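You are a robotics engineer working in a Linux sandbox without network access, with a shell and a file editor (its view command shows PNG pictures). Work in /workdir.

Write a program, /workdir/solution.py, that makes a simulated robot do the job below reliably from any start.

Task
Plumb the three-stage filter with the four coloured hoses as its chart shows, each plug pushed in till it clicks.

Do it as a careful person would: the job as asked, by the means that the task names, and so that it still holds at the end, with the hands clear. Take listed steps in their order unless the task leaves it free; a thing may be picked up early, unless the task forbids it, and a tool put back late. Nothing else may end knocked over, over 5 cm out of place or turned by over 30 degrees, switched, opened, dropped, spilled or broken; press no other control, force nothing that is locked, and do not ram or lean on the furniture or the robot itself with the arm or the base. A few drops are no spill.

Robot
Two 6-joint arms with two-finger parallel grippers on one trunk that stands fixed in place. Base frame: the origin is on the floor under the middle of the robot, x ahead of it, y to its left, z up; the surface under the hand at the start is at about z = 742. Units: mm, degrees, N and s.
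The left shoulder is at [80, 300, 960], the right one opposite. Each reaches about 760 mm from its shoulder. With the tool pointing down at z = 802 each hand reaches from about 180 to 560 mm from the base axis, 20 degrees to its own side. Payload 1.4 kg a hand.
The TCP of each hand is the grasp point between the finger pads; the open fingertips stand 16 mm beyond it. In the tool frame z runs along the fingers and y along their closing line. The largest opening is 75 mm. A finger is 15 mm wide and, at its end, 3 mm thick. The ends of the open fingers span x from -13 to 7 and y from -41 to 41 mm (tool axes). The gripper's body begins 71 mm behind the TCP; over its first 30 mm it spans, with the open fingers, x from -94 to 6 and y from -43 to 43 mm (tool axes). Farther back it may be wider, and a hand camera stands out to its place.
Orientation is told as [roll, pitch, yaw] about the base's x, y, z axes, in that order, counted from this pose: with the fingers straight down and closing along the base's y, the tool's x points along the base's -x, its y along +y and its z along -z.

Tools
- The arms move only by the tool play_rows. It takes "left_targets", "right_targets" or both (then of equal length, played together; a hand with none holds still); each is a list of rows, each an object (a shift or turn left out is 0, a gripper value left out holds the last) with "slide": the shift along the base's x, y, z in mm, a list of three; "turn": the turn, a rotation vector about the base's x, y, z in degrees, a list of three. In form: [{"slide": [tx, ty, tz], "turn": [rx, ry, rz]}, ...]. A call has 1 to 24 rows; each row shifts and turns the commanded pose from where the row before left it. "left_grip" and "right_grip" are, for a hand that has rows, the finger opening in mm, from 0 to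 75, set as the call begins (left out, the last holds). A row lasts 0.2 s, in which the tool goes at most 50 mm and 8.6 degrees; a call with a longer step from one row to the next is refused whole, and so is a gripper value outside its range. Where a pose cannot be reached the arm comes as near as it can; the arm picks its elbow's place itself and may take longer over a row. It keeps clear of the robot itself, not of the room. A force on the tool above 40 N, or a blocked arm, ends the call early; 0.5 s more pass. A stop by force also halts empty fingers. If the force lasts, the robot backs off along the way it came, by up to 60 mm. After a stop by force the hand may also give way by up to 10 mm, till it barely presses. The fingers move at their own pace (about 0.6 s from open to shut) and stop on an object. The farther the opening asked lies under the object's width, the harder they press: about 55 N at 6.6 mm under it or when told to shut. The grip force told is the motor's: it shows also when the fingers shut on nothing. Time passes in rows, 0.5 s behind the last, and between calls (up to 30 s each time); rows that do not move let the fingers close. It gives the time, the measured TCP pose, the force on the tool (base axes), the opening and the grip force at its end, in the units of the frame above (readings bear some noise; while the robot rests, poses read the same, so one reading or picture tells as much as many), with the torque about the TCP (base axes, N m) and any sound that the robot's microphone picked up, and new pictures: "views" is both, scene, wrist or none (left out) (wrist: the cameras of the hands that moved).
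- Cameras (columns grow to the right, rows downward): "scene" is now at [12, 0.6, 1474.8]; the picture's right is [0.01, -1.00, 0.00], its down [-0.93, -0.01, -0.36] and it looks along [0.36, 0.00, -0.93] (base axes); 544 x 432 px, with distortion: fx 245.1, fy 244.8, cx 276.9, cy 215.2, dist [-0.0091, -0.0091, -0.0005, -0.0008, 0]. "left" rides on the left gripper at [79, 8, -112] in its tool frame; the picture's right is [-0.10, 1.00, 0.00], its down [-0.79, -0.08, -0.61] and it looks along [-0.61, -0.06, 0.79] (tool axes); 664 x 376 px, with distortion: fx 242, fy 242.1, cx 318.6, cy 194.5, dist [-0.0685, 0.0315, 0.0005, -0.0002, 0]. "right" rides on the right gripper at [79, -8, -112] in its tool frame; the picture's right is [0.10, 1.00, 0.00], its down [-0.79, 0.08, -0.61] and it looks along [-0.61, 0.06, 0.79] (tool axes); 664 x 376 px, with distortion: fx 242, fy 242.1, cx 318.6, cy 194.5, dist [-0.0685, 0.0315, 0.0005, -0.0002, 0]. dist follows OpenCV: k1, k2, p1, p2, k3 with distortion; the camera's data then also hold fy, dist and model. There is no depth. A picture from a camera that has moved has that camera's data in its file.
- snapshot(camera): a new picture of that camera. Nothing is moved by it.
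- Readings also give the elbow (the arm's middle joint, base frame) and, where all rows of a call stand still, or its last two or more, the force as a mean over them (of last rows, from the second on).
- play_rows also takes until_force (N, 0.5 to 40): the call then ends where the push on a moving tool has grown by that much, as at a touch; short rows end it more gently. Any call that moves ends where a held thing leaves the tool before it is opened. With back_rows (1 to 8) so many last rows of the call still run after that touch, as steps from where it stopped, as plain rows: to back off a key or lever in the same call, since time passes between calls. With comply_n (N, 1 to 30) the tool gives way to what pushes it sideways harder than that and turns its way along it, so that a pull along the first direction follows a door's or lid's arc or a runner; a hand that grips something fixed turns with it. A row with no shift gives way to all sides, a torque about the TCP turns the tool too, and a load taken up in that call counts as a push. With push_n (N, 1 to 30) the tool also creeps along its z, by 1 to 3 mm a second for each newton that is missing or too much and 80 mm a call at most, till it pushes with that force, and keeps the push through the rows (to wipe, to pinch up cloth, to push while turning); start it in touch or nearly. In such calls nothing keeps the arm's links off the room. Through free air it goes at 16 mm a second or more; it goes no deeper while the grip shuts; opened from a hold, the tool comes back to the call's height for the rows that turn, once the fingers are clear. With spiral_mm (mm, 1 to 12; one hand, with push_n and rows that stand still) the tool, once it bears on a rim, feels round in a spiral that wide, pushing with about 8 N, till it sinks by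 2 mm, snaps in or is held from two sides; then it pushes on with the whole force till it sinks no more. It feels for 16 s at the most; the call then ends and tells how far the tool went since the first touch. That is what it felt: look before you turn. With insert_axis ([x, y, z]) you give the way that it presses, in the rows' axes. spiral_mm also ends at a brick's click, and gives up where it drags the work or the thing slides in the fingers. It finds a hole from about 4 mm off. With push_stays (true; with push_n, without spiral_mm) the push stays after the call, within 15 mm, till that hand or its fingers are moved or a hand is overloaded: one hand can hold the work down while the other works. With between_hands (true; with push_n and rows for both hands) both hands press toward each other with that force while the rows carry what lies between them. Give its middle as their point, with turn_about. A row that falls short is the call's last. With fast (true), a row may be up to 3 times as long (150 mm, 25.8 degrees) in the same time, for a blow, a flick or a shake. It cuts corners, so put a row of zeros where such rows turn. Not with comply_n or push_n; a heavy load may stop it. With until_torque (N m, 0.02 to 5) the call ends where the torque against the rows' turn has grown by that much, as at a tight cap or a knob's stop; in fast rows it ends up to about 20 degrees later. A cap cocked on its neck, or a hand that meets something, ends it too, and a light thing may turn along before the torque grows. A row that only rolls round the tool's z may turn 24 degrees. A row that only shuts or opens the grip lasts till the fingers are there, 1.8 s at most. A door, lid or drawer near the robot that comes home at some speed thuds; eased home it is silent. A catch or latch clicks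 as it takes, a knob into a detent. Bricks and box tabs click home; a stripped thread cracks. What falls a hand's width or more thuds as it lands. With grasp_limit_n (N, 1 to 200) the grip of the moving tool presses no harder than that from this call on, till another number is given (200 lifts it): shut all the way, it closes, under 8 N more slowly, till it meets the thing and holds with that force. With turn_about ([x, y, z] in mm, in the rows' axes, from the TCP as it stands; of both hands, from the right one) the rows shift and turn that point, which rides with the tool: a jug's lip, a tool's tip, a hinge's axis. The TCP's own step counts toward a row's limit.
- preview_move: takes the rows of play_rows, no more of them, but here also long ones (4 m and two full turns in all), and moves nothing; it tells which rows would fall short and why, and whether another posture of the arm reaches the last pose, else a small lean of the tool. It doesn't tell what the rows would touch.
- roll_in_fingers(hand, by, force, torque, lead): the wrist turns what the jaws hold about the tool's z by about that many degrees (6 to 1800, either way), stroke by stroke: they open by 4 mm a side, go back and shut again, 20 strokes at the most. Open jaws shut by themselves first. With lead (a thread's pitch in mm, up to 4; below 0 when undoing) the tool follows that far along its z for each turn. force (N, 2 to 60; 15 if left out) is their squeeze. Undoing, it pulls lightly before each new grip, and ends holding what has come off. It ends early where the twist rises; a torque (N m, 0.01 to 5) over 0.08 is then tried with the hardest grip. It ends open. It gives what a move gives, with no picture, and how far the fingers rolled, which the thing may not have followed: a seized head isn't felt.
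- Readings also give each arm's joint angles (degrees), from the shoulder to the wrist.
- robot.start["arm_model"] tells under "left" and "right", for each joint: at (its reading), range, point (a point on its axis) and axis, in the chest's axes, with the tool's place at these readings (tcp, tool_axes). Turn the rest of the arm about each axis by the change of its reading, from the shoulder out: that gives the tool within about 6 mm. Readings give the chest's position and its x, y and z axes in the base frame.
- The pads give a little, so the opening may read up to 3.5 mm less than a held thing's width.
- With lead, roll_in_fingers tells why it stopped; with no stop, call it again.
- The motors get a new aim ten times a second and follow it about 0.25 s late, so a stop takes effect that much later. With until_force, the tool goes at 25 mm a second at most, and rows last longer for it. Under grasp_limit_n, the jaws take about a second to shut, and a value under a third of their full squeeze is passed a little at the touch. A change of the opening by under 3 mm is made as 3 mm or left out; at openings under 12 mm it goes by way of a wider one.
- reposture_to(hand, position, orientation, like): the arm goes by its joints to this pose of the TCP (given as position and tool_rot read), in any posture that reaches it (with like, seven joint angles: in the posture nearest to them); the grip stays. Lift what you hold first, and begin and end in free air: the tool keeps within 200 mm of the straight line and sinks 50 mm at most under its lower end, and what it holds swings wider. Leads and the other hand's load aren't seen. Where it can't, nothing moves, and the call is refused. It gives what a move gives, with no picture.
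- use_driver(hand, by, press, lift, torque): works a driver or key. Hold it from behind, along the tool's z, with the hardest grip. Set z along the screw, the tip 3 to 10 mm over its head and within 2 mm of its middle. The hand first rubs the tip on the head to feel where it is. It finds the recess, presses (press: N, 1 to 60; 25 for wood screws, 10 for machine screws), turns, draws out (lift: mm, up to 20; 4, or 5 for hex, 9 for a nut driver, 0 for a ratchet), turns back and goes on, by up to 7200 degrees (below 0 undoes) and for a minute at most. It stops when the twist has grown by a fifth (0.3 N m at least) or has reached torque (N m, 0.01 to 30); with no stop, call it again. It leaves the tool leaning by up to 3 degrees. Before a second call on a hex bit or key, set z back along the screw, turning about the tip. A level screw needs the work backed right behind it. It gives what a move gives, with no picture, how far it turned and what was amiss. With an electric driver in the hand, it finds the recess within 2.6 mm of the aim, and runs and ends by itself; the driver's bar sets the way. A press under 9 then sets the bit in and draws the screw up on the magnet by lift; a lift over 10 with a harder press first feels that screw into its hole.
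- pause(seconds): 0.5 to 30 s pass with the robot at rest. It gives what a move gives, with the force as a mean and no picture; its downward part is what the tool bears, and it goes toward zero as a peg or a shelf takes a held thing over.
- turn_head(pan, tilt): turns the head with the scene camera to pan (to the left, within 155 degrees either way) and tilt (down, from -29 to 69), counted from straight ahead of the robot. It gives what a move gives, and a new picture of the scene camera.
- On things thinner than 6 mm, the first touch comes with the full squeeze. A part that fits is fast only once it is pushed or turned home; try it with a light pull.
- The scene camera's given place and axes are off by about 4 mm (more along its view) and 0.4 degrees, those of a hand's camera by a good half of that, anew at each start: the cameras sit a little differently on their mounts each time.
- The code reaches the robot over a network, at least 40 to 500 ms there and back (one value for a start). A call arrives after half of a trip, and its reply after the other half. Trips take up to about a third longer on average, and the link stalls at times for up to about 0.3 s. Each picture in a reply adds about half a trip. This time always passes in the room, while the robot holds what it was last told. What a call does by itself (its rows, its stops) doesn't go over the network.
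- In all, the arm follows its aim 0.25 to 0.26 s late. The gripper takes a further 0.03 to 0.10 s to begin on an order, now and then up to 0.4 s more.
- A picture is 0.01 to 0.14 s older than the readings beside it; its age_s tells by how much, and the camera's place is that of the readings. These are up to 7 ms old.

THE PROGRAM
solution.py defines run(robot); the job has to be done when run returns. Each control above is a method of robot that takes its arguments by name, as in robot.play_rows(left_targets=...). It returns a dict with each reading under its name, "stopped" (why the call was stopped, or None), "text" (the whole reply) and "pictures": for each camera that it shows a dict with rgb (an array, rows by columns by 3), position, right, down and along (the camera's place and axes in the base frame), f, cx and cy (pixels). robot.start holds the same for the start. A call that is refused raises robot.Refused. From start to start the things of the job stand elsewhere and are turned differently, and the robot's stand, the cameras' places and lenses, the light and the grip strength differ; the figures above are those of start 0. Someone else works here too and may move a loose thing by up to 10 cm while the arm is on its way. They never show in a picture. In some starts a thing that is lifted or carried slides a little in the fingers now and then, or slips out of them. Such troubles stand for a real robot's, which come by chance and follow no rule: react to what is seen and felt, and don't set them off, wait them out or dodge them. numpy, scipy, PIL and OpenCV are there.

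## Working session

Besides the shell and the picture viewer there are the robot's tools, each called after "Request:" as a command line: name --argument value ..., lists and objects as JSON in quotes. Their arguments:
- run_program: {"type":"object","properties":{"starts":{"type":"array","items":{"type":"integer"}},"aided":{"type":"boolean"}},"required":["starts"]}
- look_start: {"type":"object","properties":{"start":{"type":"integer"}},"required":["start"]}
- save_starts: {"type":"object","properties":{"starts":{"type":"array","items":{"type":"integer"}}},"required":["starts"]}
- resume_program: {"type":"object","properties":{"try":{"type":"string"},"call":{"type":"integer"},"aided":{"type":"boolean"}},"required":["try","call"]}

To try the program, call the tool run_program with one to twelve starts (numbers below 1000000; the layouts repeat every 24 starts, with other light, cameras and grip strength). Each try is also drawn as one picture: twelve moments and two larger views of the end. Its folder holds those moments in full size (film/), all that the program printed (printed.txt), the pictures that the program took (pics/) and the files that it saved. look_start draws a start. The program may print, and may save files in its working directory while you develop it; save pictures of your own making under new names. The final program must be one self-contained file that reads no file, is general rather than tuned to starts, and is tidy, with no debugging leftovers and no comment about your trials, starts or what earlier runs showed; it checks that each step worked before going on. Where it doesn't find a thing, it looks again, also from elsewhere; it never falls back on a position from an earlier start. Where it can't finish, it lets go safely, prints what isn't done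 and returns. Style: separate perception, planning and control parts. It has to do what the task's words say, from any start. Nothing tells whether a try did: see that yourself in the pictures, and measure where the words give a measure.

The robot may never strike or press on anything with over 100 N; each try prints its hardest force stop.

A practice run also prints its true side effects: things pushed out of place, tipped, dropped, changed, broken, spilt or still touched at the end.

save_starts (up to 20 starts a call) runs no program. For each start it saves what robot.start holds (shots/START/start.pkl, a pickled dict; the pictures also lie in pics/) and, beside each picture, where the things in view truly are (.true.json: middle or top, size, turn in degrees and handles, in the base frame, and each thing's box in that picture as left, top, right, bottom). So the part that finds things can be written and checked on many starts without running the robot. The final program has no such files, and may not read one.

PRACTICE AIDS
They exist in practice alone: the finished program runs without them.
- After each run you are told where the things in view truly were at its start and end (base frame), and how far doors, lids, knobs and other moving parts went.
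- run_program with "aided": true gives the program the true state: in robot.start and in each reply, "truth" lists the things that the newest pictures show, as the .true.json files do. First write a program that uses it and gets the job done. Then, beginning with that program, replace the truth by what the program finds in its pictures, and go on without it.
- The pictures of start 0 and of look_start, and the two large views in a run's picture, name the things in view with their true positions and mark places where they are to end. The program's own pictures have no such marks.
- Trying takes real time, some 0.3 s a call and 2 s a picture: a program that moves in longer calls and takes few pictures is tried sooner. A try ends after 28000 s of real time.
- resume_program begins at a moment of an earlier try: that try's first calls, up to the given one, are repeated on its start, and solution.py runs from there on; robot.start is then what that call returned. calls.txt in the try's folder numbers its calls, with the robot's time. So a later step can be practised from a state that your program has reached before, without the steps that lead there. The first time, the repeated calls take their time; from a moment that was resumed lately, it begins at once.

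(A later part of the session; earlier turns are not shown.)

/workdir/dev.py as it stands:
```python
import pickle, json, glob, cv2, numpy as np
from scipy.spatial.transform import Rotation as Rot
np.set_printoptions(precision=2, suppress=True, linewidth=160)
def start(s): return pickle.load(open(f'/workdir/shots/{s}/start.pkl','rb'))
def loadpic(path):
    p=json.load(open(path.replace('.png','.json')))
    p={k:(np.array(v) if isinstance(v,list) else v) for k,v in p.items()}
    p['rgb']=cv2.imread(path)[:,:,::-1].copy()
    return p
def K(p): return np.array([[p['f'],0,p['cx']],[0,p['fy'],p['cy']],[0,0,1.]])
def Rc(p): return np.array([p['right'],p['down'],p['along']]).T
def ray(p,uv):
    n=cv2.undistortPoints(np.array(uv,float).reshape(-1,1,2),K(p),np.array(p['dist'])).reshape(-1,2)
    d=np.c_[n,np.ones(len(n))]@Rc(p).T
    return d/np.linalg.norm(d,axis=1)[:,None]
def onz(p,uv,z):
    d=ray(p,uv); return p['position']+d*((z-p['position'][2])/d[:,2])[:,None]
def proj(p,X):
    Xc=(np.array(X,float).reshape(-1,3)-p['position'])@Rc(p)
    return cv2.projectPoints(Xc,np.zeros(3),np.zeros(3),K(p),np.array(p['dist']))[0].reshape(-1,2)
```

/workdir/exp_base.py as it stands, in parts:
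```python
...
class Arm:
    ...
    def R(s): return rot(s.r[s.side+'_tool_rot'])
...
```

View /workdir/v/a.png

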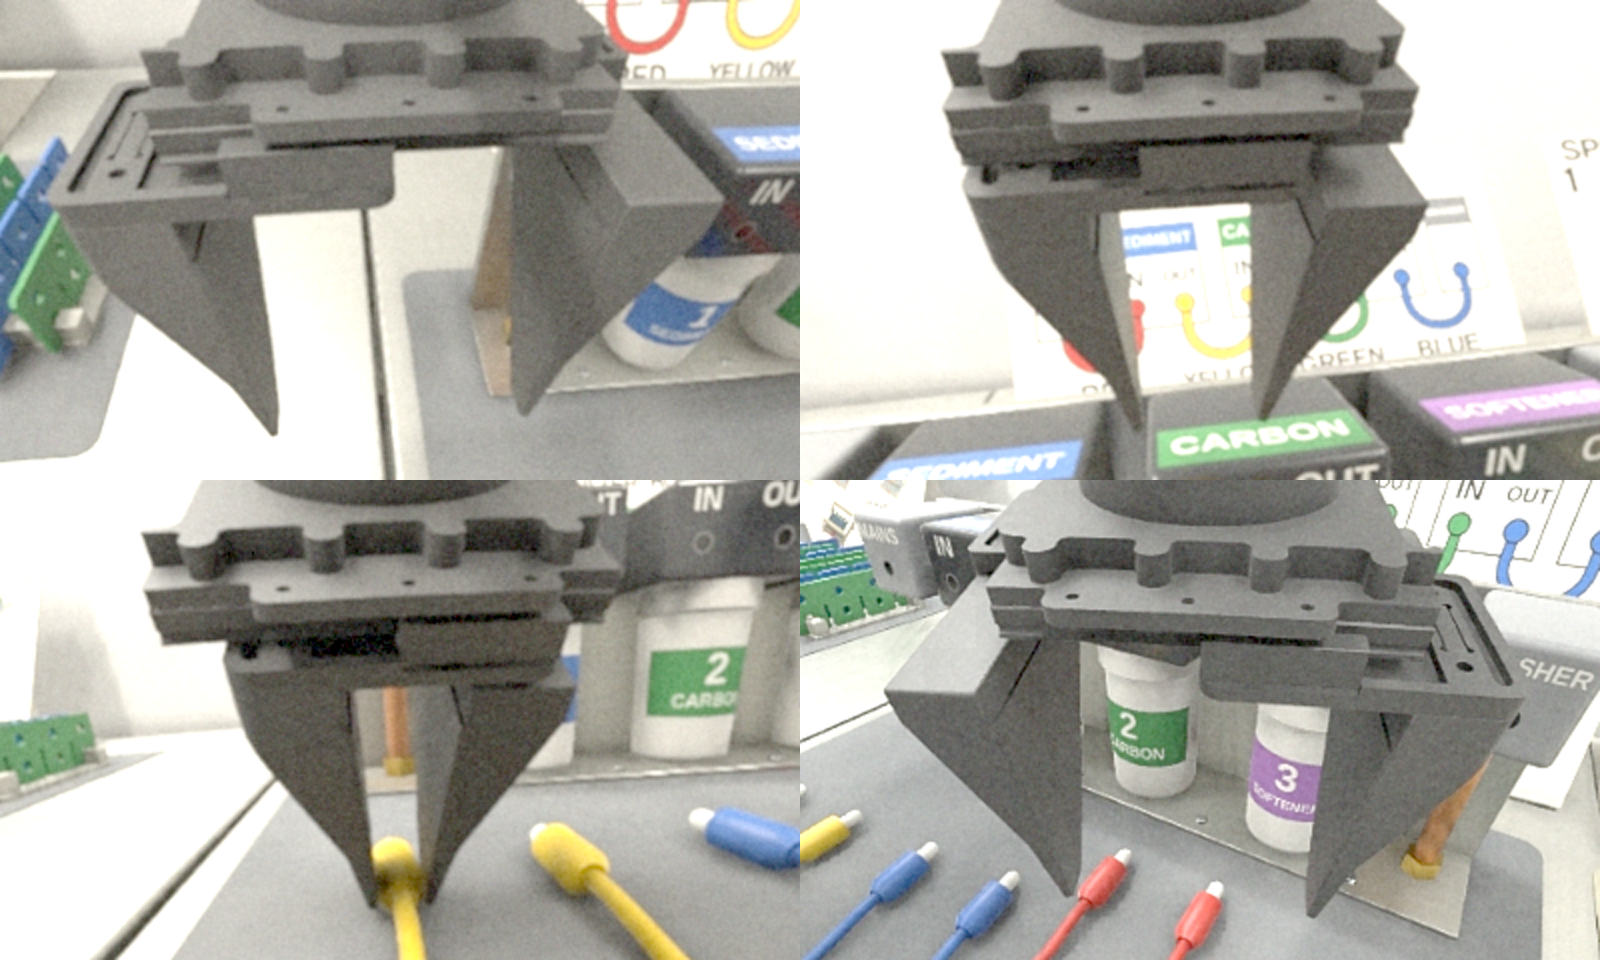

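```bash
cd /workdir; python3 - <<'EOF'
from dev import *
R0=np.diag([-1.,1,-1])
def rot(rpy): return Rot.from_euler('xyz',rpy,degrees=True).as_matrix()@R0
for s in [0,4,7]:
  d=start(s)
  for side in ['left','right']:
    p=d['pictures'][side]; R=rot(d[side+'_tool_rot']); print(s,side,R.T@(p['position']-d[side+'_position']),(R.T@Rc(p)).T.round(3).tolist(),p['cx'],p['cy'],p['dist'])
d=start(4); p=dict(d['pictures']['left']); R=rot(d['left_tool_rot'])
p['position']=R.T@(p['position']-d['left_position']); p['right'],p['down'],p['along']=(R.T@Rc(p)).T
def r(X,Y): return ray(p,[(663-(150+(X+.5)/2-.5),375-((Y+.5)/2-.5))])[0]
def tri(a,b,sg):
    A=np.zeros((3,3)); B=np.zeros(3)
    for uv,g in [(a,75),(b,14.5)]:
        d=r(*uv); M=np.eye(3)-np.outer(d,d); A+=M; B+=M@(p['position']-[0,sg*g/2,0])
    return np.linalg.solve(A,B)
print('left')
for a,b in [((52,205),(222,178)),((100,305),(250,275)),((235,395),(345,375)),((272,437),(372,430)),((273,300),(365,292)),((255,212),(350,208)),((395,150),(562,132)),((385,203),(552,180))]: print(tri(a,b,1))
print('right')
for a,b in [((510,150),(414,160)),((508,330),(418,340)),((523,417),(428,427)),((570,360),(455,368)),((680,265),(540,275)),((725,200),(577,205))]: print(tri(a,b,-1))
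for uv in [(205,0),(142,48),(155,165),(612,128),(620,55),(590,0)]:
    d=r(*uv); print(uv,[p['position']+d*(z-p['position'][2])/d[2] for z in (-71,-85,-95)])
EOF
```

```text
0 left [  78.98    8.02 -112.28] [[-0.096, 0.995, 0.002], [-0.787, -0.074, -0.612], [-0.609, -0.06, 0.791]] 318.6 194.5 [-0.07  0.03  0.   -0.    0.  ]
0 right [  80.48   -8.58 -111.9 ] [[0.099, 0.995, 0.003], [-0.787, 0.08, -0.612], [-0.609, 0.058, 0.791]] 318.6 194.5 [-0.07  0.03  0.   -0.    0.  ]
4 left [  79.17    7.7  -112.35] [[-0.097, 0.995, 0.0], [-0.787, -0.076, -0.612], [-0.609, -0.06, 0.791]] 318.6 194.5 [-0.07  0.03  0.   -0.    0.  ]
4 right [  79.58   -8.18 -110.4 ] [[0.097, 0.995, -0.0], [-0.787, 0.077, -0.612], [-0.609, 0.06, 0.791]] 318.6 194.5 [-0.07  0.03  0.   -0.    0.  ]
7 left [  79.09    7.93 -112.64] [[-0.098, 0.995, 0.001], [-0.787, -0.077, -0.612], [-0.609, -0.061, 0.791]] 318.6 194.5 [-0.07  0.03  0.   -0.    0.  ]
7 right [  80.79   -8.19 -111.69] [[0.098, 0.995, 0.001], [-0.787, 0.078, -0.611], [-0.609, 0.059, 0.791]] 318.6 194.5 [-0.07  0.03  0.   -0.    0.  ]
left
[  1.63  21.9  -65.34]
[  7.53  20.37 -47.24]
[ 2.22  4.72 -5.3 ]
[ 5.47 -1.48 16.56]
[-36.52  -2.82  -0.04]
[-54.98   0.06 -20.59]
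[ -1.37 -38.55 -69.49]
[  5.48 -36.06 -63.85]
right
[-58.7   -6.02 -34.57]
[-22.1   -4.31   8.08]
[ 5.15 -4.3  18.08]
[  7.74  -8.75 -14.48]
[  9.57 -22.27 -46.75]
[  4.98 -27.75 -59.32]
(205, 0) [array([-83.22,  43.13, -71.  ]), array([-28.24,  31.13, -85.  ]), array([ 11.03,  22.56, -95.  ])]
(142, 48) [array([-49.16,  52.62, -71.  ]), array([ -5.71,  37.41, -85.  ]), array([ 25.32,  26.55, -95.  ])]
(155, 165) [array([  3.52,  38.62, -71.  ]), array([ 29.13,  28.15, -85.  ]), array([ 47.43,  20.67, -95.  ])]
(612, 128) [array([ -1.35, -40.22, -71.  ]), array([ 25.92, -23.99, -85.  ]), array([ 45.39, -12.41, -95.  ])]
(620, 55) [array([-34.28, -55.48, -71.  ]), array([  4.13, -34.09, -85.  ]), array([ 31.57, -18.81, -95.  ])]
(590, 0) [array([-73.12, -62.97, -71.  ]), array([-21.56, -39.04, -85.  ]), array([ 15.27, -21.95, -95.  ])]
```

```bash
mkdir -p /workdir/src; cd /workdir; cat > src/10_geometry.py <<'EOF'
# ---------------------------------------------------------------- geometry

X, Y, Z = np.eye(3)
TOOL_DOWN = np.diag([-1.0, 1.0, -1.0])


def unit_vector(v):
    v = np.asarray(v, float)
    return v / max(np.linalg.norm(v), 1e-9)


def turn(rotvec):
    """Rotation matrix of a rotation vector in degrees."""
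    return Rotation.from_rotvec(rotvec, degrees=True).as_matrix()


def turn_between(start, end):
    """Rotation vector (degrees) that takes one set of axes to another."""
    return Rotation.from_matrix(end @ start.T).as_rotvec(degrees=True)


def heading(yaw, rise=0.0):
    a, b = np.radians([yaw, rise])
    return np.array([np.cos(a) * np.cos(b), np.sin(a) * np.cos(b), np.sin(b)])


def angles_of(direction):
    """Yaw and rise of a direction, in degrees."""
    return (np.degrees(np.arctan2(direction[1], direction[0])),
            np.degrees(np.arcsin(np.clip(direction[2], -1, 1))))


def hand_axes(yaw=0.0, lean=0.0, roll=0.0):
    """Tool axes with the fingers leaning ahead from the vertical, then rolled
    about the heading (positive: the wrist goes to the left), then yawed."""
    return turn(Z * yaw) @ turn(-X * roll) @ turn(-Y * lean) @ TOOL_DOWN


class Pose:
    """A place and a set of axes (the columns of R)."""

    def __init__(self, p, R):
        self.p, self.R = np.asarray(p, float), np.asarray(R, float)

    def __matmul__(self, other):
        return Pose(self.out(other.p), self.R @ other.R)

    def inverse(self):
        return Pose(-self.R.T @ self.p, self.R.T)

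    def out(self, points):
        return np.asarray(points, float) @ self.R.T + self.p

    def into(self, points):
        return (np.asarray(points, float) - self.p) @ self.R

    def moved(self, shift=(0, 0, 0), rotvec=(0, 0, 0)):
        return Pose(self.p + shift, turn(rotvec) @ self.R)

    def toward(self, other, part):
        return self.moved(part * (other.p - self.p), part * turn_between(self.R, other.R))

EOF
cat > src/20_model.py <<'EOF'
# ---------------------------------------------------------------- what the things look like
# The filter's frame: origin on the front faces, in the middle of the row of
# ports; x into the filter, y to the left, z up.

PORT_Y = (190, 127, 83, 22, -22, -83, -127, -190)
PORT_HEIGHT = 127.5
TABLE_Z = -PORT_HEIGHT
HEAD_TOP = 30
STAGES = (('SEDIMENT', 'blue', 105), ('CARBON', 'green', 0), ('SOFTENER', 'purple', -105))
CANISTER_X, CANISTER_R = 35.0, 30.0
HOSE_COLOURS = ('red', 'yellow', 'green', 'blue')

# A plug, along its axis from the middle of its coloured body.
BODY_HALF, BODY_R, STEM_END, STEM_R, HOSE_R = 15.0, 8.0, 30.0, 4.0, 3.0

# The gripper in tool axes: its housing, and a finger from its inner face outward.
HOUSING = np.array([(x, y, z) for x in (-94, 8) for y in (-45, 45) for z in (-130, -64)], float)
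FINGER = np.array([(6, 0, 16), (6, 3, 16), (-13, 0, 16), (-13, 3, 16), (8, 22, -47), (6, 26, -66),
                   (6, 0, -66), (-84, 0, -66), (-84, 24, -66)], float)


def gripper_parts(gap):
    """Corner points of the gripper's convex parts, in tool axes."""
    left = FINGER + Y * gap / 2
    return [HOUSING, left, left * (1, -1, 1)]


LETTER_WIDTH = dict(I=28, N=72, O=78, U=72, T=61, M=83, A=72, S=67, W=94, H=72, E=67, R=72, D=72,
                    C=72, B=72, F=61)
MARK_STEP = 0.3


def lettering(word, width, height, stroke):
    """A word in bold capitals as ink (0 to 1), drawn to fill width by height mm."""
    cells = []
    for letter in word:
        sheet = np.zeros((260, 260), np.uint8)
        cv2.putText(sheet, letter, (40, 200), cv2.FONT_HERSHEY_SIMPLEX, 6, 255, int(150 * stroke))
        rows, columns = np.nonzero(sheet)
        ink = sheet[rows.min():rows.max() + 1, columns.min():columns.max() + 1]
        cell = LETTER_WIDTH.get(letter, 56)
        bearing = 1 if letter in 'AWT' else 4 if letter in 'OSC' else 7
        ink = cv2.resize(ink, (cell - 2 * bearing, 70), interpolation=cv2.INTER_AREA)
        cells.append(np.pad(ink, ((0, 0), (bearing, bearing))))
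    line = np.hstack(cells)
    columns = np.nonzero(line.any(axis=0))[0]
    size = (round(width / MARK_STEP), round(height / MARK_STEP))
    return cv2.resize(line[:, columns[0]:columns[-1] + 1], size, interpolation=cv2.INTER_AREA) / 255.0


def ring(inner, outer):
    side = np.arange(-outer, outer + MARK_STEP / 2, MARK_STEP)
    radius = np.hypot(*np.meshgrid(side - side.mean(), side - side.mean()))
    return ((radius >= inner) & (radius <= outer)).astype(float)


class Mark:
    """A printed mark on the filter: sample points in its frame and their brightness."""

    def __init__(self, name, ink, margin, y, z, on_canister=False, coarse=True):
        ink = np.pad(ink, round(margin / MARK_STEP))
        across, up = np.meshgrid(*[MARK_STEP * ((n - 1) / 2 - np.arange(n)) for n in ink.shape[::-1]])
        across, up = across.ravel(), up.ravel()
        depth = np.zeros_like(across)
        if on_canister:
            depth = CANISTER_X - CANISTER_R * np.cos(across / CANISTER_R)
            across = CANISTER_R * np.sin(across / CANISTER_R)
        self.name, self.coarse, self.on_canister = name, coarse, on_canister
        self.centre = np.array([depth.min(), y, z])
        self.points = np.c_[depth, y + across, z + up]
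        self.ink = ink.ravel()


def filter_marks():
    marks = [Mark('mains', lettering('MAINS', 39, 8.6, 0.2), 2, PORT_Y[0], 20),
             Mark('washer', lettering('WASHER', 39, 6.4, 0.2), 2, PORT_Y[7], 20)]
    for port, y in enumerate(PORT_Y):
        if port in (0, 7):
            marks.append(Mark(port, -ring(0, 4.2), 5, y, 0))
        else:
            marks.append(Mark(port, ring(4.4, 5.6), 3, y, 0, coarse=False))
            word, width = ('IN', 14) if port % 2 else ('OUT', 29)
            marks.append(Mark(f'{word}{port}', lettering(word, width, 10.2, 0.2), 3.5, y, 20))
    for number, (word, _, y) in enumerate(STAGES, 1):
        height = 7.5 if len(word) < 7 else 6
        marks.append(Mark(f'digit{number}', lettering(str(number), 12.5, 17, 0.2), 2.4, y, -64.5, True))
        marks.append(Mark(word, lettering(word, 46, height, 0.2), 3, y, -82.3, True))
    return marks

EOF
cat > src/30_view.py <<'EOF'
# ---------------------------------------------------------------- perception: pictures


class View:
    """A picture, its lens, and the pose of its camera in the frame that is worked in."""

    def __init__(self, picture, pose=None):
        self.rgb = np.ascontiguousarray(picture['rgb'])
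        self.height, self.width = self.rgb.shape[:2]
        self.focal = np.array([picture['f'], picture.get('fy', picture['f'])], float)
        self.middle = np.array([picture['cx'], picture['cy']], float)
        self.dist = np.array(picture.get('dist', np.zeros(5)), float)
        axes = np.array([picture['right'], picture['down'], picture['along']], float).T
        self.pose = pose or Pose(picture['position'], Rotation.from_matrix(axes).as_matrix())
        self.hidden = np.zeros((self.height, self.width), bool)

    def project(self, points, pose=None):
        q = (pose or self.pose).into(points)
        n = np.clip(q[..., :2] / np.maximum(q[..., 2:], 1.0), -2.5, 2.5)
        x, y = n[..., 0], n[..., 1]
        k1, k2, p1, p2, k3 = self.dist
        r2 = x * x + y * y
        radial = 1 + r2 * (k1 + r2 * (k2 + r2 * k3))
        bent = np.stack([x * radial + 2 * p1 * x * y + p2 * (r2 + 2 * x * x),
                         y * radial + p1 * (r2 + 2 * y * y) + 2 * p2 * x * y], axis=-1)
        return bent * self.focal + self.middle

    def rays(self, pixels):
        lens = np.array([[self.focal[0], 0, self.middle[0]], [0, self.focal[1], self.middle[1]], [0, 0, 1]])
        n = cv2.undistortPoints(np.asarray(pixels, float).reshape(-1, 1, 2), lens, self.dist).reshape(-1, 2)
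        d = np.c_[n, np.ones(len(n))] @ self.pose.R.T
        return d / np.linalg.norm(d, axis=1, keepdims=True)

    def at_height(self, pixels, z):
        d = self.rays(pixels)
        return self.pose.p + d * ((z - self.pose.p[2]) / np.minimum(d[:, 2:], -1e-3))

    def inside(self, pixels, border=1):
        return ((pixels >= border) & (pixels <= (self.width - 1 - border, self.height - 1 - border))).all(axis=-1)

    def hide(self, parts, pose, grow=0):
        """Mark the pixels that convex parts cover, as seen from this pose."""
        cover = np.zeros(self.hidden.shape, np.uint8)
        for corners in parts:
            hull = cv2.convexHull(np.round(self.project(corners, pose)).astype(np.int32))
            cv2.fillConvexPoly(cover, hull, 1)
        self.hidden |= cv2.dilate(cover, np.ones((2 * grow + 1,) * 2, np.uint8)) > 0


def sample(image, pixels):
    """Bilinear values of an image at an array of pixel places."""
    flat = np.asarray(pixels, np.float32).reshape(-1, 2)
    count = len(flat)
    flat = np.pad(flat, ((0, -count % 1000), (0, 0))).reshape(-1, 1000, 2)
    values = cv2.remap(image, flat, None, cv2.INTER_LINEAR, borderMode=cv2.BORDER_REPLICATE)
    return values.reshape((-1,) + image.shape[2:])[:count].reshape(pixels.shape[:-1] + image.shape[2:])


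def summit(scores, row, column):
    """The place of a peak in a score map, to a part of a pixel, as (column, row)."""
    place = np.array([column, row], float)
    for axis, line in enumerate((scores[row, column - 1:column + 2], scores[row - 1:row + 2, column])):
        if len(line) == 3 and line[0] - 2 * line[1] + line[2] < -1e-9:
            place[axis] += np.clip(0.5 * (line[0] - line[2]) / (line[0] - 2 * line[1] + line[2]), -0.5, 0.5)
    return place

EOF
cat > src/40_locate.py <<'EOF'
# ---------------------------------------------------------------- perception: the hand camera's place


class Locator:
    """Finds a hand camera's pose in the filter's frame from the marks printed on the filter."""

    PAD = 80

    def __init__(self):
        self.marks = filter_marks()

    def stamp(self, view, mark, pose):
        """How a mark looks from this pose: its picture, the pixels that count and its corner."""
        to_camera = unit_vector(pose.p - mark.centre)
        if -to_camera[0] < 0.3 or pose.into(mark.centre)[2] < 50:
            return None
        if not view.inside(view.project(mark.centre, pose), 3):
            return None
        points, ink = mark.points, mark.ink
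        if mark.on_canister:
            outward = (points - (CANISTER_X, mark.centre[1], 0))[:, :2] @ to_camera[:2] / CANISTER_R
            points, ink = points[outward > 0.3], ink[outward > 0.3]
        if len(points) < 100:
            return None
        pixels = view.project(points, pose)
        corner = np.floor(pixels.min(axis=0)).astype(int)
        columns, rows = np.floor(pixels.max(axis=0)).astype(int) - corner + 2
        if min(rows, columns) < 8 or max(rows, columns) > 2 * self.PAD:
            return None
        whole, part = np.divmod(pixels - corner, 1)
        total, weight = np.zeros((2, rows * columns))
        for dx, dy in ((0, 0), (0, 1), (1, 0), (1, 1)):
            share = np.abs(1 - dx - part[:, 0]) * np.abs(1 - dy - part[:, 1])
            index = ((whole[:, 1] + dy) * columns + whole[:, 0] + dx).astype(int)
            total += np.bincount(index, share * ink, rows * columns)
            weight += np.bincount(index, share, rows * columns)
        picture = (total / np.maximum(weight, 1e-6)).reshape(rows, columns).astype(np.float32)
        counts = (weight > 0.6 * np.median(weight[weight > 0])).reshape(rows, columns)
        return cv2.GaussianBlur(picture, (0, 0), 0.6), counts, corner

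    def matches(self, view, grey, blocked, pose, reach, plugged):
        """(mark, pixel, score) for the best places of each mark within reach of where it should be."""
        found = []
        wide = reach > 12
        for mark in self.marks:
            if mark.name in plugged or (wide and not mark.coarse):
                continue
            stamp = self.stamp(view, mark, pose)
            if stamp is None:
                continue
            picture, counts, corner = stamp
            rows, columns = picture.shape
            left, top = corner + 2 * self.PAD
            if not wide:
                free = counts & ~blocked[top:top + rows, left:left + columns]
                if free.sum() < 0.55 * counts.sum():
                    continue
                counts = free
            window = grey[max(top - reach, 0):top + rows + reach, max(left - reach, 0):left + columns + reach]
            if window.shape != (rows + 2 * reach, columns + 2 * reach):
                continue
            scores = cv2.matchTemplate(window, picture, cv2.TM_CCOEFF_NORMED, mask=counts.astype(np.float32))
            scores = np.nan_to_num(scores, posinf=0, neginf=0)
            peaks = (scores >= cv2.dilate(scores, np.ones((5, 5), np.uint8))) & (scores > 0.55) & (scores < 1.001)
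            peaks[[0, -1], :] = peaks[:, [0, -1]] = False
            centre = view.project(mark.centre, pose)
            for row, column in sorted(np.argwhere(peaks), key=lambda k: -scores[tuple(k)])[:4 if wide else 1]:
                pixel = centre + summit(scores, row, column) - reach
                if not blocked[int(pixel[1]) + 2 * self.PAD, int(pixel[0]) + 2 * self.PAD]:
                    found.append((mark, pixel, float(scores[row, column])))
        return found

    @staticmethod
    def solve(view, found, start, prior, slack):
        """The pose that puts the marks on their pixels, and how far off each then is."""
        points = np.array([m.centre for m, _, _ in found])
        pixels = np.array([p for _, p, _ in found])
        weights = np.array([s for _, _, s in found])[:, None] ** 2

        def misfit(v):
            pose = start.moved(v[:3], v[3:])
            off = (view.project(points, pose) - pixels) * weights
            off /= np.sqrt(np.sqrt(1 + (off ** 2).sum(axis=1, keepdims=True) / slack ** 2))
            return np.r_[off.ravel() / (0.5 * slack), (pose.p - prior.p) / 12, turn_between(prior.R, pose.R) / 3.5]

        v = least_squares(misfit, np.zeros(6), method='lm', max_nfev=150).x
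        pose = start.moved(v[:3], v[3:])
        return pose, np.linalg.norm(view.project(points, pose) - pixels, axis=1)

    def agreeing(self, view, found, prior):
        """Sets of matches that one turn of the camera explains, the best first."""
        expected = view.project(np.array([m.centre for m, _, _ in found]), prior)
        seen = view.rays(np.array([p for _, p, _ in found]))
        sets = []
        for k, (mark, pixel, _) in enumerate(found):
            swing = np.degrees(np.cross(seen[k], unit_vector(mark.centre - prior.p)))
            pose = prior.moved(rotvec=swing)
            placed = view.project(np.array([m.centre for m, _, _ in found]), pose)
            best = {}
            for other, place, there in zip(found, placed, expected):
                off = np.linalg.norm(other[1] - place) / (4 + 0.13 * np.linalg.norm(there - expected[k]))
                worth = (other[2] - 0.45) * (1 - 0.5 * off)
                if off < 1 and worth > best.get(other[0].name, (0,))[0]:
                    best[other[0].name] = (worth, other)
            sets.append((sum(w for w, _ in best.values()), pose, [f for _, f in best.values()]))
        return sorted(sets, key=lambda s: -s[0])

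    def settle(self, view, grey, blocked, pose, prior, plugged):
        """Refine a nearly right pose; gives it with the matches that it explains."""
        good = []
        for reach, slack in ((7, 1.5), (3, 0.6)):
            found = self.matches(view, grey, blocked, pose, reach, plugged)
            if len(found) < 3:
                return pose, []
            pose, off = self.solve(view, found, pose, prior, slack)
            good = [f for f, d in zip(found, off) if d < 1.3]
        return pose, good

    def locate(self, view, plugged=()):
        """Correct view.pose; tells whether enough marks were seen for that."""
        prior, pad = view.pose, 2 * self.PAD
        grey = view.rgb.min(axis=2).astype(np.float32)
        grey = np.pad(cv2.GaussianBlur(grey, (0, 0), 0.5), pad, mode='edge')
        blocked = np.pad(view.hidden, pad, constant_values=True)
        worth = lambda good: sum(s - 0.45 for _, _, s in good)
        pose, good = self.settle(view, grey, blocked, prior, prior, plugged)
        if worth(good) < 2.2:
            found = self.matches(view, grey, blocked, prior, 48, plugged)
            tried = []
            for _, start, chosen in self.agreeing(view, found, prior) if found else ():
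                if len(chosen) < 2 or len(tried) == 3 or worth(good) >= 2.2:
                    break
                if any(np.linalg.norm(turn_between(start.R, t.R)) < 1.5 for t in tried):
                    continue
                tried.append(start)
                other = self.settle(view, grey, blocked, self.solve(view, chosen, start, prior, 3)[0], prior, plugged)
                if worth(other[1]) > worth(good):
                    pose, good = other
        view.marks = good
        if len(good) < 4 or worth(good) < 1.1:
            return False
        view.pose = pose
        return True

EOF
cat > src/00_head.py <<'EOF'
"""Plumb the three-stage filter with the four coloured hoses as its chart shows."""

import itertools

import cv2
import numpy as np
from scipy.optimize import least_squares
from scipy.spatial.transform import Rotation

EOF
cat > lib.py <<'EOF'
from dev import *
import time
for f in sorted(glob.glob('/workdir/src/*.py')): exec(compile(open(f).read(),f,'exec'))
NOM={s:Pose([79,8*g,-112],Rotation.from_matrix(np.array([[-.097*g,.995,0],[-.787,-.077*g,-.612],[-.609,-.06*g,.791]]).T).as_matrix()) for s,g in(('left',1),('right',-1))}
def wview(f,U,gap=75):
    v=View(loadpic(f)); v.pose=U.inverse()@v.pose
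    v.hide(gripper_parts(gap),NOM['left' if 'left' in f else 'right'],1); return v
def sheet(ims,cols=2,name='a'):
    ims=list(ims)
    while len(ims)%cols: ims.append(ims[0]*0)
    cv2.imwrite(f'/workdir/v/{name}.png',np.vstack([np.hstack(ims[i:i+cols]) for i in range(0,len(ims),cols)]))
EOF
cat > t4.py <<'EOF'
from lib import *
U=Pose([474.1,10,869],turn(Z*-.3)); L=Locator(); out=[]
fs=[(f,75) for f in sorted(glob.glob('runs/003_start4/pics/*[t].png'))]
fs+=[(f'runs/004_start4/pics/{n:03d}_left.png',g) for n,g in [(4,45),(5,45),(9,14.5),(10,14.5),(11,14.5),(14,14.5),(15,14.5),(20,45),(21,45),(25,14.5),(30,14.5),(31,14.5),(32,35),(33,35)]]
fs+=[('runs/006_start4/pics/045_right.png',75),('runs/006_start4/pics/077_right.png',75)]
data=[]
for f,g in fs:
    v=wview(f,U,g); p0=v.pose; t=time.time(); ok=L.locate(v)
    e=[np.linalg.norm(v.project(m.centre)-p) for m,p,s in v.marks]
    print(f[5:8],f[-13:-4],ok,len(v.marks),'%.2f %.2f'%(np.mean([s for _,_,s in v.marks] or [0]),np.sqrt(np.mean(np.square(e or [0])))),v.pose.p-p0.p,turn_between(p0.R,v.pose.R),'%.1fs'%(time.time()-t))
    if ok: data.append((f,g,v.pose.p,v.pose.R,[(m.name,p,s) for m,p,s in v.marks]))
    im=v.rgb[:,:,::-1].copy(); im[cv2.morphologyEx(v.hidden.astype(np.uint8),cv2.MORPH_GRADIENT,np.ones((2,2)))>0]=(0,255,255)
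    for m,p,s in v.marks: cv2.circle(im,tuple(np.round(p).astype(int)),3,(255,0,255),-1)
    if f[5:8]+f[-12:-8] in('003009_','004005_','004014_','00320_r'): out.append(im[::-1,::-1])
sheet(out); pickle.dump(data,open('marks.pkl','wb'))
EOF
python3 t4.py
```

```text
003 /000_left True 10 0.84 0.43 [3.75 4.   4.81] [-0.97  1.99  0.39] 0.1s
003 000_right True 11 0.85 0.25 [-3.28  2.48  8.46] [-0.45  0.42 -0.03] 0.1s
003 /001_left True 14 0.87 0.30 [1.73 4.53 1.64] [-1.05  2.38 -0.37] 0.1s
003 002_right True 15 0.88 0.17 [-7.59  2.52  5.45] [-0.37  0.6  -0.27] 0.1s
003 /004_left True 15 0.86 0.35 [-0.85  8.47  1.69] [ 0.    2.35 -0.01] 0.2s
003 /005_left True 10 0.89 0.40 [-0.33  9.11  2.17] [-0.02  2.52 -0.13] 0.1s
003 /006_left True 14 0.88 0.38 [-0.64  9.86  1.47] [0.54 2.36 0.07] 0.2s
003 /008_left True 17 0.88 0.47 [-1.03 12.05 -2.39] [ 1.22  2.03 -0.24] 0.2s
003 /009_left True 16 0.88 0.48 [ 0.43 11.72 -1.07] [1.43 1.89 0.11] 0.2s
003 /010_left True 13 0.89 0.39 [ 0.42 13.95 -4.65] [ 1.78  1.48 -0.12] 0.2s
003 /012_left True 11 0.90 0.27 [ 1.59 14.6  -5.95] [ 2.12  1.19 -0.04] 0.2s
003 /013_left True 16 0.86 0.37 [-0.42  8.51  1.5 ] [ 0.77  2.09 -0.05] 0.2s
003 /014_left True 4 0.93 0.16 [ 2.98 14.57  0.38] [ 0.73  1.23 -0.53] 0.3s
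003 /016_left True 16 0.85 0.31 [1.76 4.2  1.31] [-1.    2.33 -0.43] 0.1s
003 017_right True 16 0.86 0.26 [-8.38  0.09  4.94] [-0.72  0.31 -0.46] 0.1s
003 019_right True 13 0.87 0.41 [-7.72 -0.58  5.65] [-0.82  0.45 -0.44] 0.1s
003 020_right True 15 0.86 0.43 [-8.99 -1.61  1.86] [-1.03  0.23 -0.5 ] 0.1s
003 021_right True 15 0.88 0.43 [-7.77 -0.81  3.06] [-1.23 -0.11 -0.6 ] 0.1s
003 023_right True 13 0.90 0.37 [-7.77 -2.09 -2.06] [-1.41 -0.7  -0.52] 0.1s
003 024_right True 17 0.88 0.20 [-8.03  1.82  4.79] [-1.18 -0.14 -0.29] 0.1s
003 025_right True 4 0.88 0.21 [ 0.11 -5.55  9.26] [-0.93  0.74  0.19] 0.2s
003 027_right True 15 0.87 0.18 [-8.22  2.81  5.55] [-0.39  0.62 -0.31] 0.1s
004 /004_left True 12 0.83 0.43 [-1.01  9.51  2.33] [ 0.36  2.49 -0.14] 0.2s
004 /005_left True 9 0.84 0.44 [-0.27  8.9   2.68] [ 0.34  2.44 -0.15] 0.1s
004 /009_left True 8 0.89 0.23 [1.99 9.49 3.43] [ 0.39  2.54 -0.4 ] 0.1s
004 /010_left True 13 0.83 0.43 [0.1  9.39 2.45] [ 0.37  2.48 -0.25] 0.2s
004 /011_left True 17 0.86 0.41 [-0.9  11.14 -0.29] [ 0.95  2.09 -0.02] 0.2s
004 /014_left True 17 0.88 0.33 [-2.03  9.16  0.35] [ 0.96  2.28 -0.18] 0.2s
004 /015_left True 18 0.87 0.39 [-2.85  6.89  2.43] [ 0.55  2.8  -0.37] 0.2s
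004 /020_left True 11 0.85 0.51 [ 0.49 11.29  0.74] [ 0.66  2.35 -0.25] 0.2s
004 /021_left True 8 0.86 0.39 [ 0.64 11.58  3.14] [ 0.78  2.93 -0.22] 0.1s
004 /025_left True 4 0.91 0.19 [-1.16 11.14  0.31] [ 0.68  2.17 -0.05] 0.1s
004 /030_left True 17 0.87 0.39 [-1.86 10.38 -0.82] [ 1.32  2.06 -0.22] 0.2s
004 /031_left True 19 0.88 0.45 [-3.35  8.04  2.48] [ 0.97  2.65 -0.52] 0.2s
004 /032_left True 18 0.87 0.50 [-3.32  7.65  1.83] [ 1.    2.56 -0.52] 0.2s
004 /033_left True 20 0.89 0.48 [-2.48  8.8  -1.2 ] [ 1.2   2.35 -0.42] 0.2s
006 045_right True 12 0.81 0.32 [-6.   -9.58  3.25] [-1.    0.31 -0.74] 0.1s
006 077_right True 7 0.86 0.34 [-2.42 -8.68  5.81] [-1.09  0.61 -0.11] 0.1s
```

View /workdir/v/a.png

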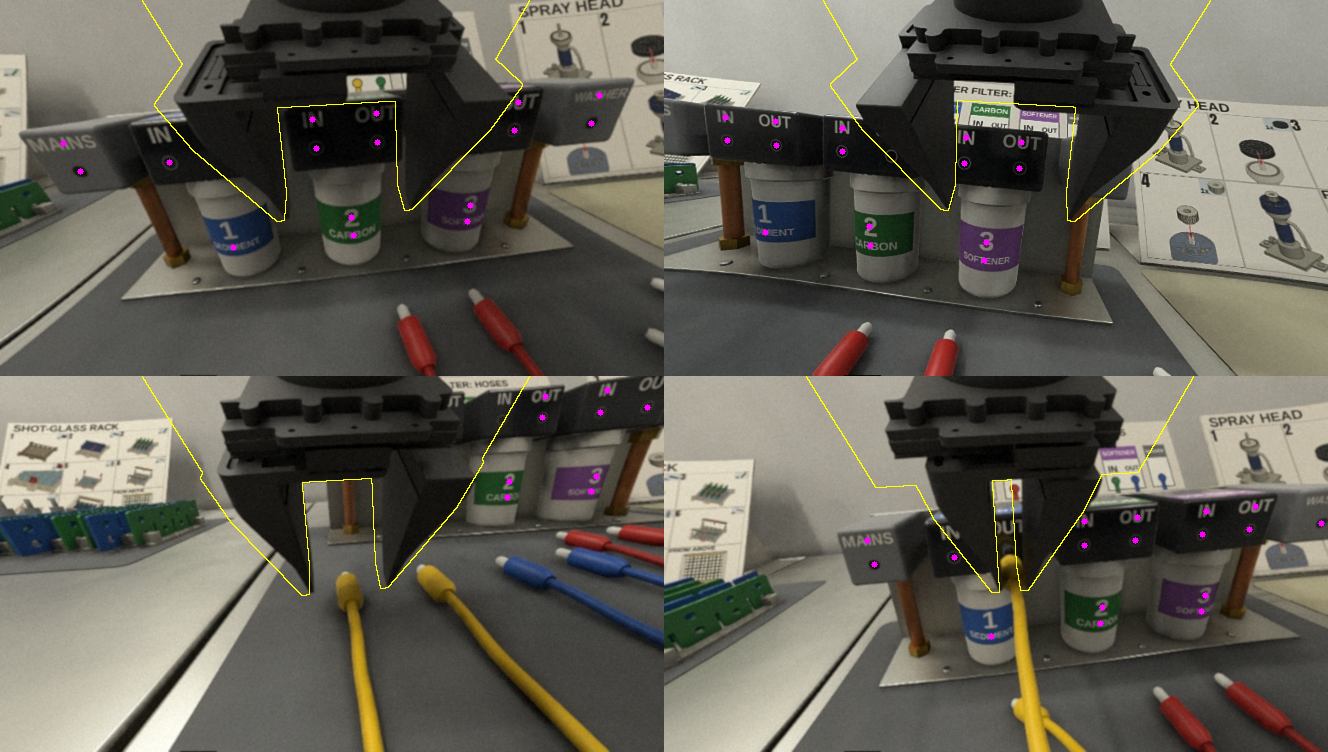

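```bash
cd /workdir; cat > ba2.py <<'EOF'
from lib import *
data=pickle.load(open('marks.pkl','rb')); data=[d for d in data if len(d[4])>=8]
M={m.name:m for m in filter_marks()}; names=list(M)
views=[View(loadpic(d[0])) for d in data]
n=len(names)
from scipy.sparse import lil_matrix
def res(x):
    D=x[:3*n].reshape(n,3); r=[]
    for j,(d,v) in enumerate(zip(data,views)):
        e=x[3*n+6*j:3*n+6*j+6]; pose=Pose(d[2],d[3]).moved(e[:3],e[3:])
        P=np.array([M[a].centre+D[names.index(a)] for a,_,_ in d[4]])
        r.append((v.project(P,pose)-np.array([p for _,p,_ in d[4]])).ravel()/.25)
    w=np.array([[.3,.5,.2] if isinstance(a,int) else [2 if M[a].on_canister else .3,2,2] for a in names])
    r.append((D/w).ravel()); return np.concatenate(r)
s=least_squares(res,np.zeros(3*n+6*len(data)),loss='soft_l1',max_nfev=25)
for a,d in zip(names,s.x[:3*n].reshape(n,3)): print(a,M[a].centre,d)
print(np.sqrt(np.mean(s.fun[:-3*n]**2))*.25)
EOF
python3 ba2.py
```

```text
mains [  0. 190.  20.] [0.14 0.04 0.23]
washer [   0. -190.   20.] [0.1  0.75 0.08]
0 [  0. 190.   0.] [-0.08  0.07 -0.03]
1 [  0. 127.   0.] [-0.15 -0.05  0.01]
IN1 [  0. 127.  20.] [ 0.02 -0.02 -0.08]
2 [ 0. 83.  0.] [-0.07 -0.07  0.02]
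OUT2 [ 0. 83. 20.] [ 0.06  0.21 -0.09]
3 [ 0. 22.  0.] [-0.05 -0.02  0.03]
IN3 [ 0. 22. 20.] [ 0.11  0.01 -0.21]
4 [  0. -22.   0.] [-0.05 -0.07  0.02]
OUT4 [  0. -22.  20.] [ 0.01  0.2  -0.06]
5 [  0. -83.   0.] [-0.06 -0.05 -0.04]
IN5 [  0. -83.  20.] [ 0.    0.01 -0.23]
6 [   0. -127.    0.] [-0.12  0.    0.03]
OUT6 [   0. -127.   20.] [0.08 0.19 0.04]
7 [   0. -190.    0.] [-0.09  0.04 -0.01]
digit1 [  5.  105.  -64.5] [-0.  0. -0.]
SEDIMENT [  5.  105.  -82.3] [ 1.86  0.09 -0.39]
digit2 [  5.    0.  -64.5] [ 1.21  0.33 -0.17]
CARBON [  5.    0.  -82.3] [ 1.76  0.17 -0.44]
digit3 [   5.  -105.   -64.5] [ 1.17  0.14 -0.72]
SOFTENER [   5.  -105.   -82.3] [ 1.59  0.25 -0.34]
0.10861043314044085
```

```bash
cd /workdir; python3 - <<'EOF'
import re
s=open('src/20_model.py').read()
s=s.replace("CANISTER_X, CANISTER_R = 35.0, 30.0","CANISTER_X, CANISTER_R = 36.0, 29.6")
s=s.replace("""HOUSING = np.array([(x, y, z) for x in (-94, 8) for y in (-45, 45) for z in (-130, -64)], float)""","""HOUSING = np.array([(x, y, z) for x in (-94, 8) for y in (-43, 43) for z in (-90, -64)]
                   + [(x, y, -130) for x in (-80, -8) for y in (-25, 25)], float)""")
s=s.replace("(8, 22, -47), (6, 26, -66),","(8, 21, -47), (6, 24, -64),").replace("(6, 0, -66), (-84, 0, -66), (-84, 24, -66)]","(6, 0, -64), (-84, 0, -64), (-84, 22, -64)]")
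s=s.replace("""        rows, columns = np.nonzero(sheet)
""","""        if letter == '1':
            cv2.line(sheet, (70, 200), (142, 200), 255, int(130 * stroke))
        rows, columns = np.nonzero(sheet)
""")
s=s.replace("2, PORT_Y[0], 20),","2, PORT_Y[0], 20.2),").replace("2, PORT_Y[7], 20)]","2, PORT_Y[7] + 0.7, 20.1)]")
s=s.replace("word, width = ('IN', 14) if port % 2 else ('OUT', 29)","word, width, shift = ('IN', 14, 0) if port % 2 else ('OUT', 29, 0.2)").replace("3.5, y, 20))","3.5, y + shift, 19.9))")
s=s.replace("2.4, y, -64.5, True","2.4, y + 0.2, -64.9, True").replace("3, y, -82.3, True","3, y + 0.2, -82.7, True")
open('src/20_model.py','w').write(s)
EOF
cat > t5.py <<'EOF'
from lib import *
U=Pose([474.1,10,869],turn(Z*-.3)); L=Locator(); out=[]
for f,c,yaw in [('003_start4/pics/023_right',(352,80,749.5),8),('003_start4/pics/023_right',(346,150,749.5),3),('003_start4/pics/023_right',(360,21,749.5),8),('003_start4/pics/025_right',(375,-182,749.5),34),('006_start4/pics/045_right',(414,-82,749.5),5),('006_start4/pics/077_right',(414,-82,749.5),5),('006_start4/pics/077_right',(410,-22,749.5),5),('003_start4/pics/017_right',(410,-22,749.5),5)]:
    v=wview('runs/'+f+'.png',U); L.locate(v)
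    c=U.into(c); d=heading(yaw+.3); w=unit_vector(np.cross(c-v.pose.p,d))
    A,B=np.meshgrid(np.arange(-35,35,.1),np.arange(-13,13,.1))
    im=sample(v.rgb[:,:,::-1].copy(),v.project(c+A[...,None]*d+B[...,None]*w))
    im=np.clip((im/255.)**.7*300,0,255).astype(np.uint8)
    im[130,::50]=(0,255,255); im[:8,::50]=(0,255,255); im[:20,350]=(0,255,255); im[50,::10]=im[210,::10]=(255,255,0)
    cv2.putText(im,'%.0f'%np.degrees(np.arccos(d@unit_vector(c-v.pose.p))),(5,250),0,1,(0,255,255),2)
    out.append(im)
sheet(out)
EOF
python3 t5.py
```

```text
(no output)
```

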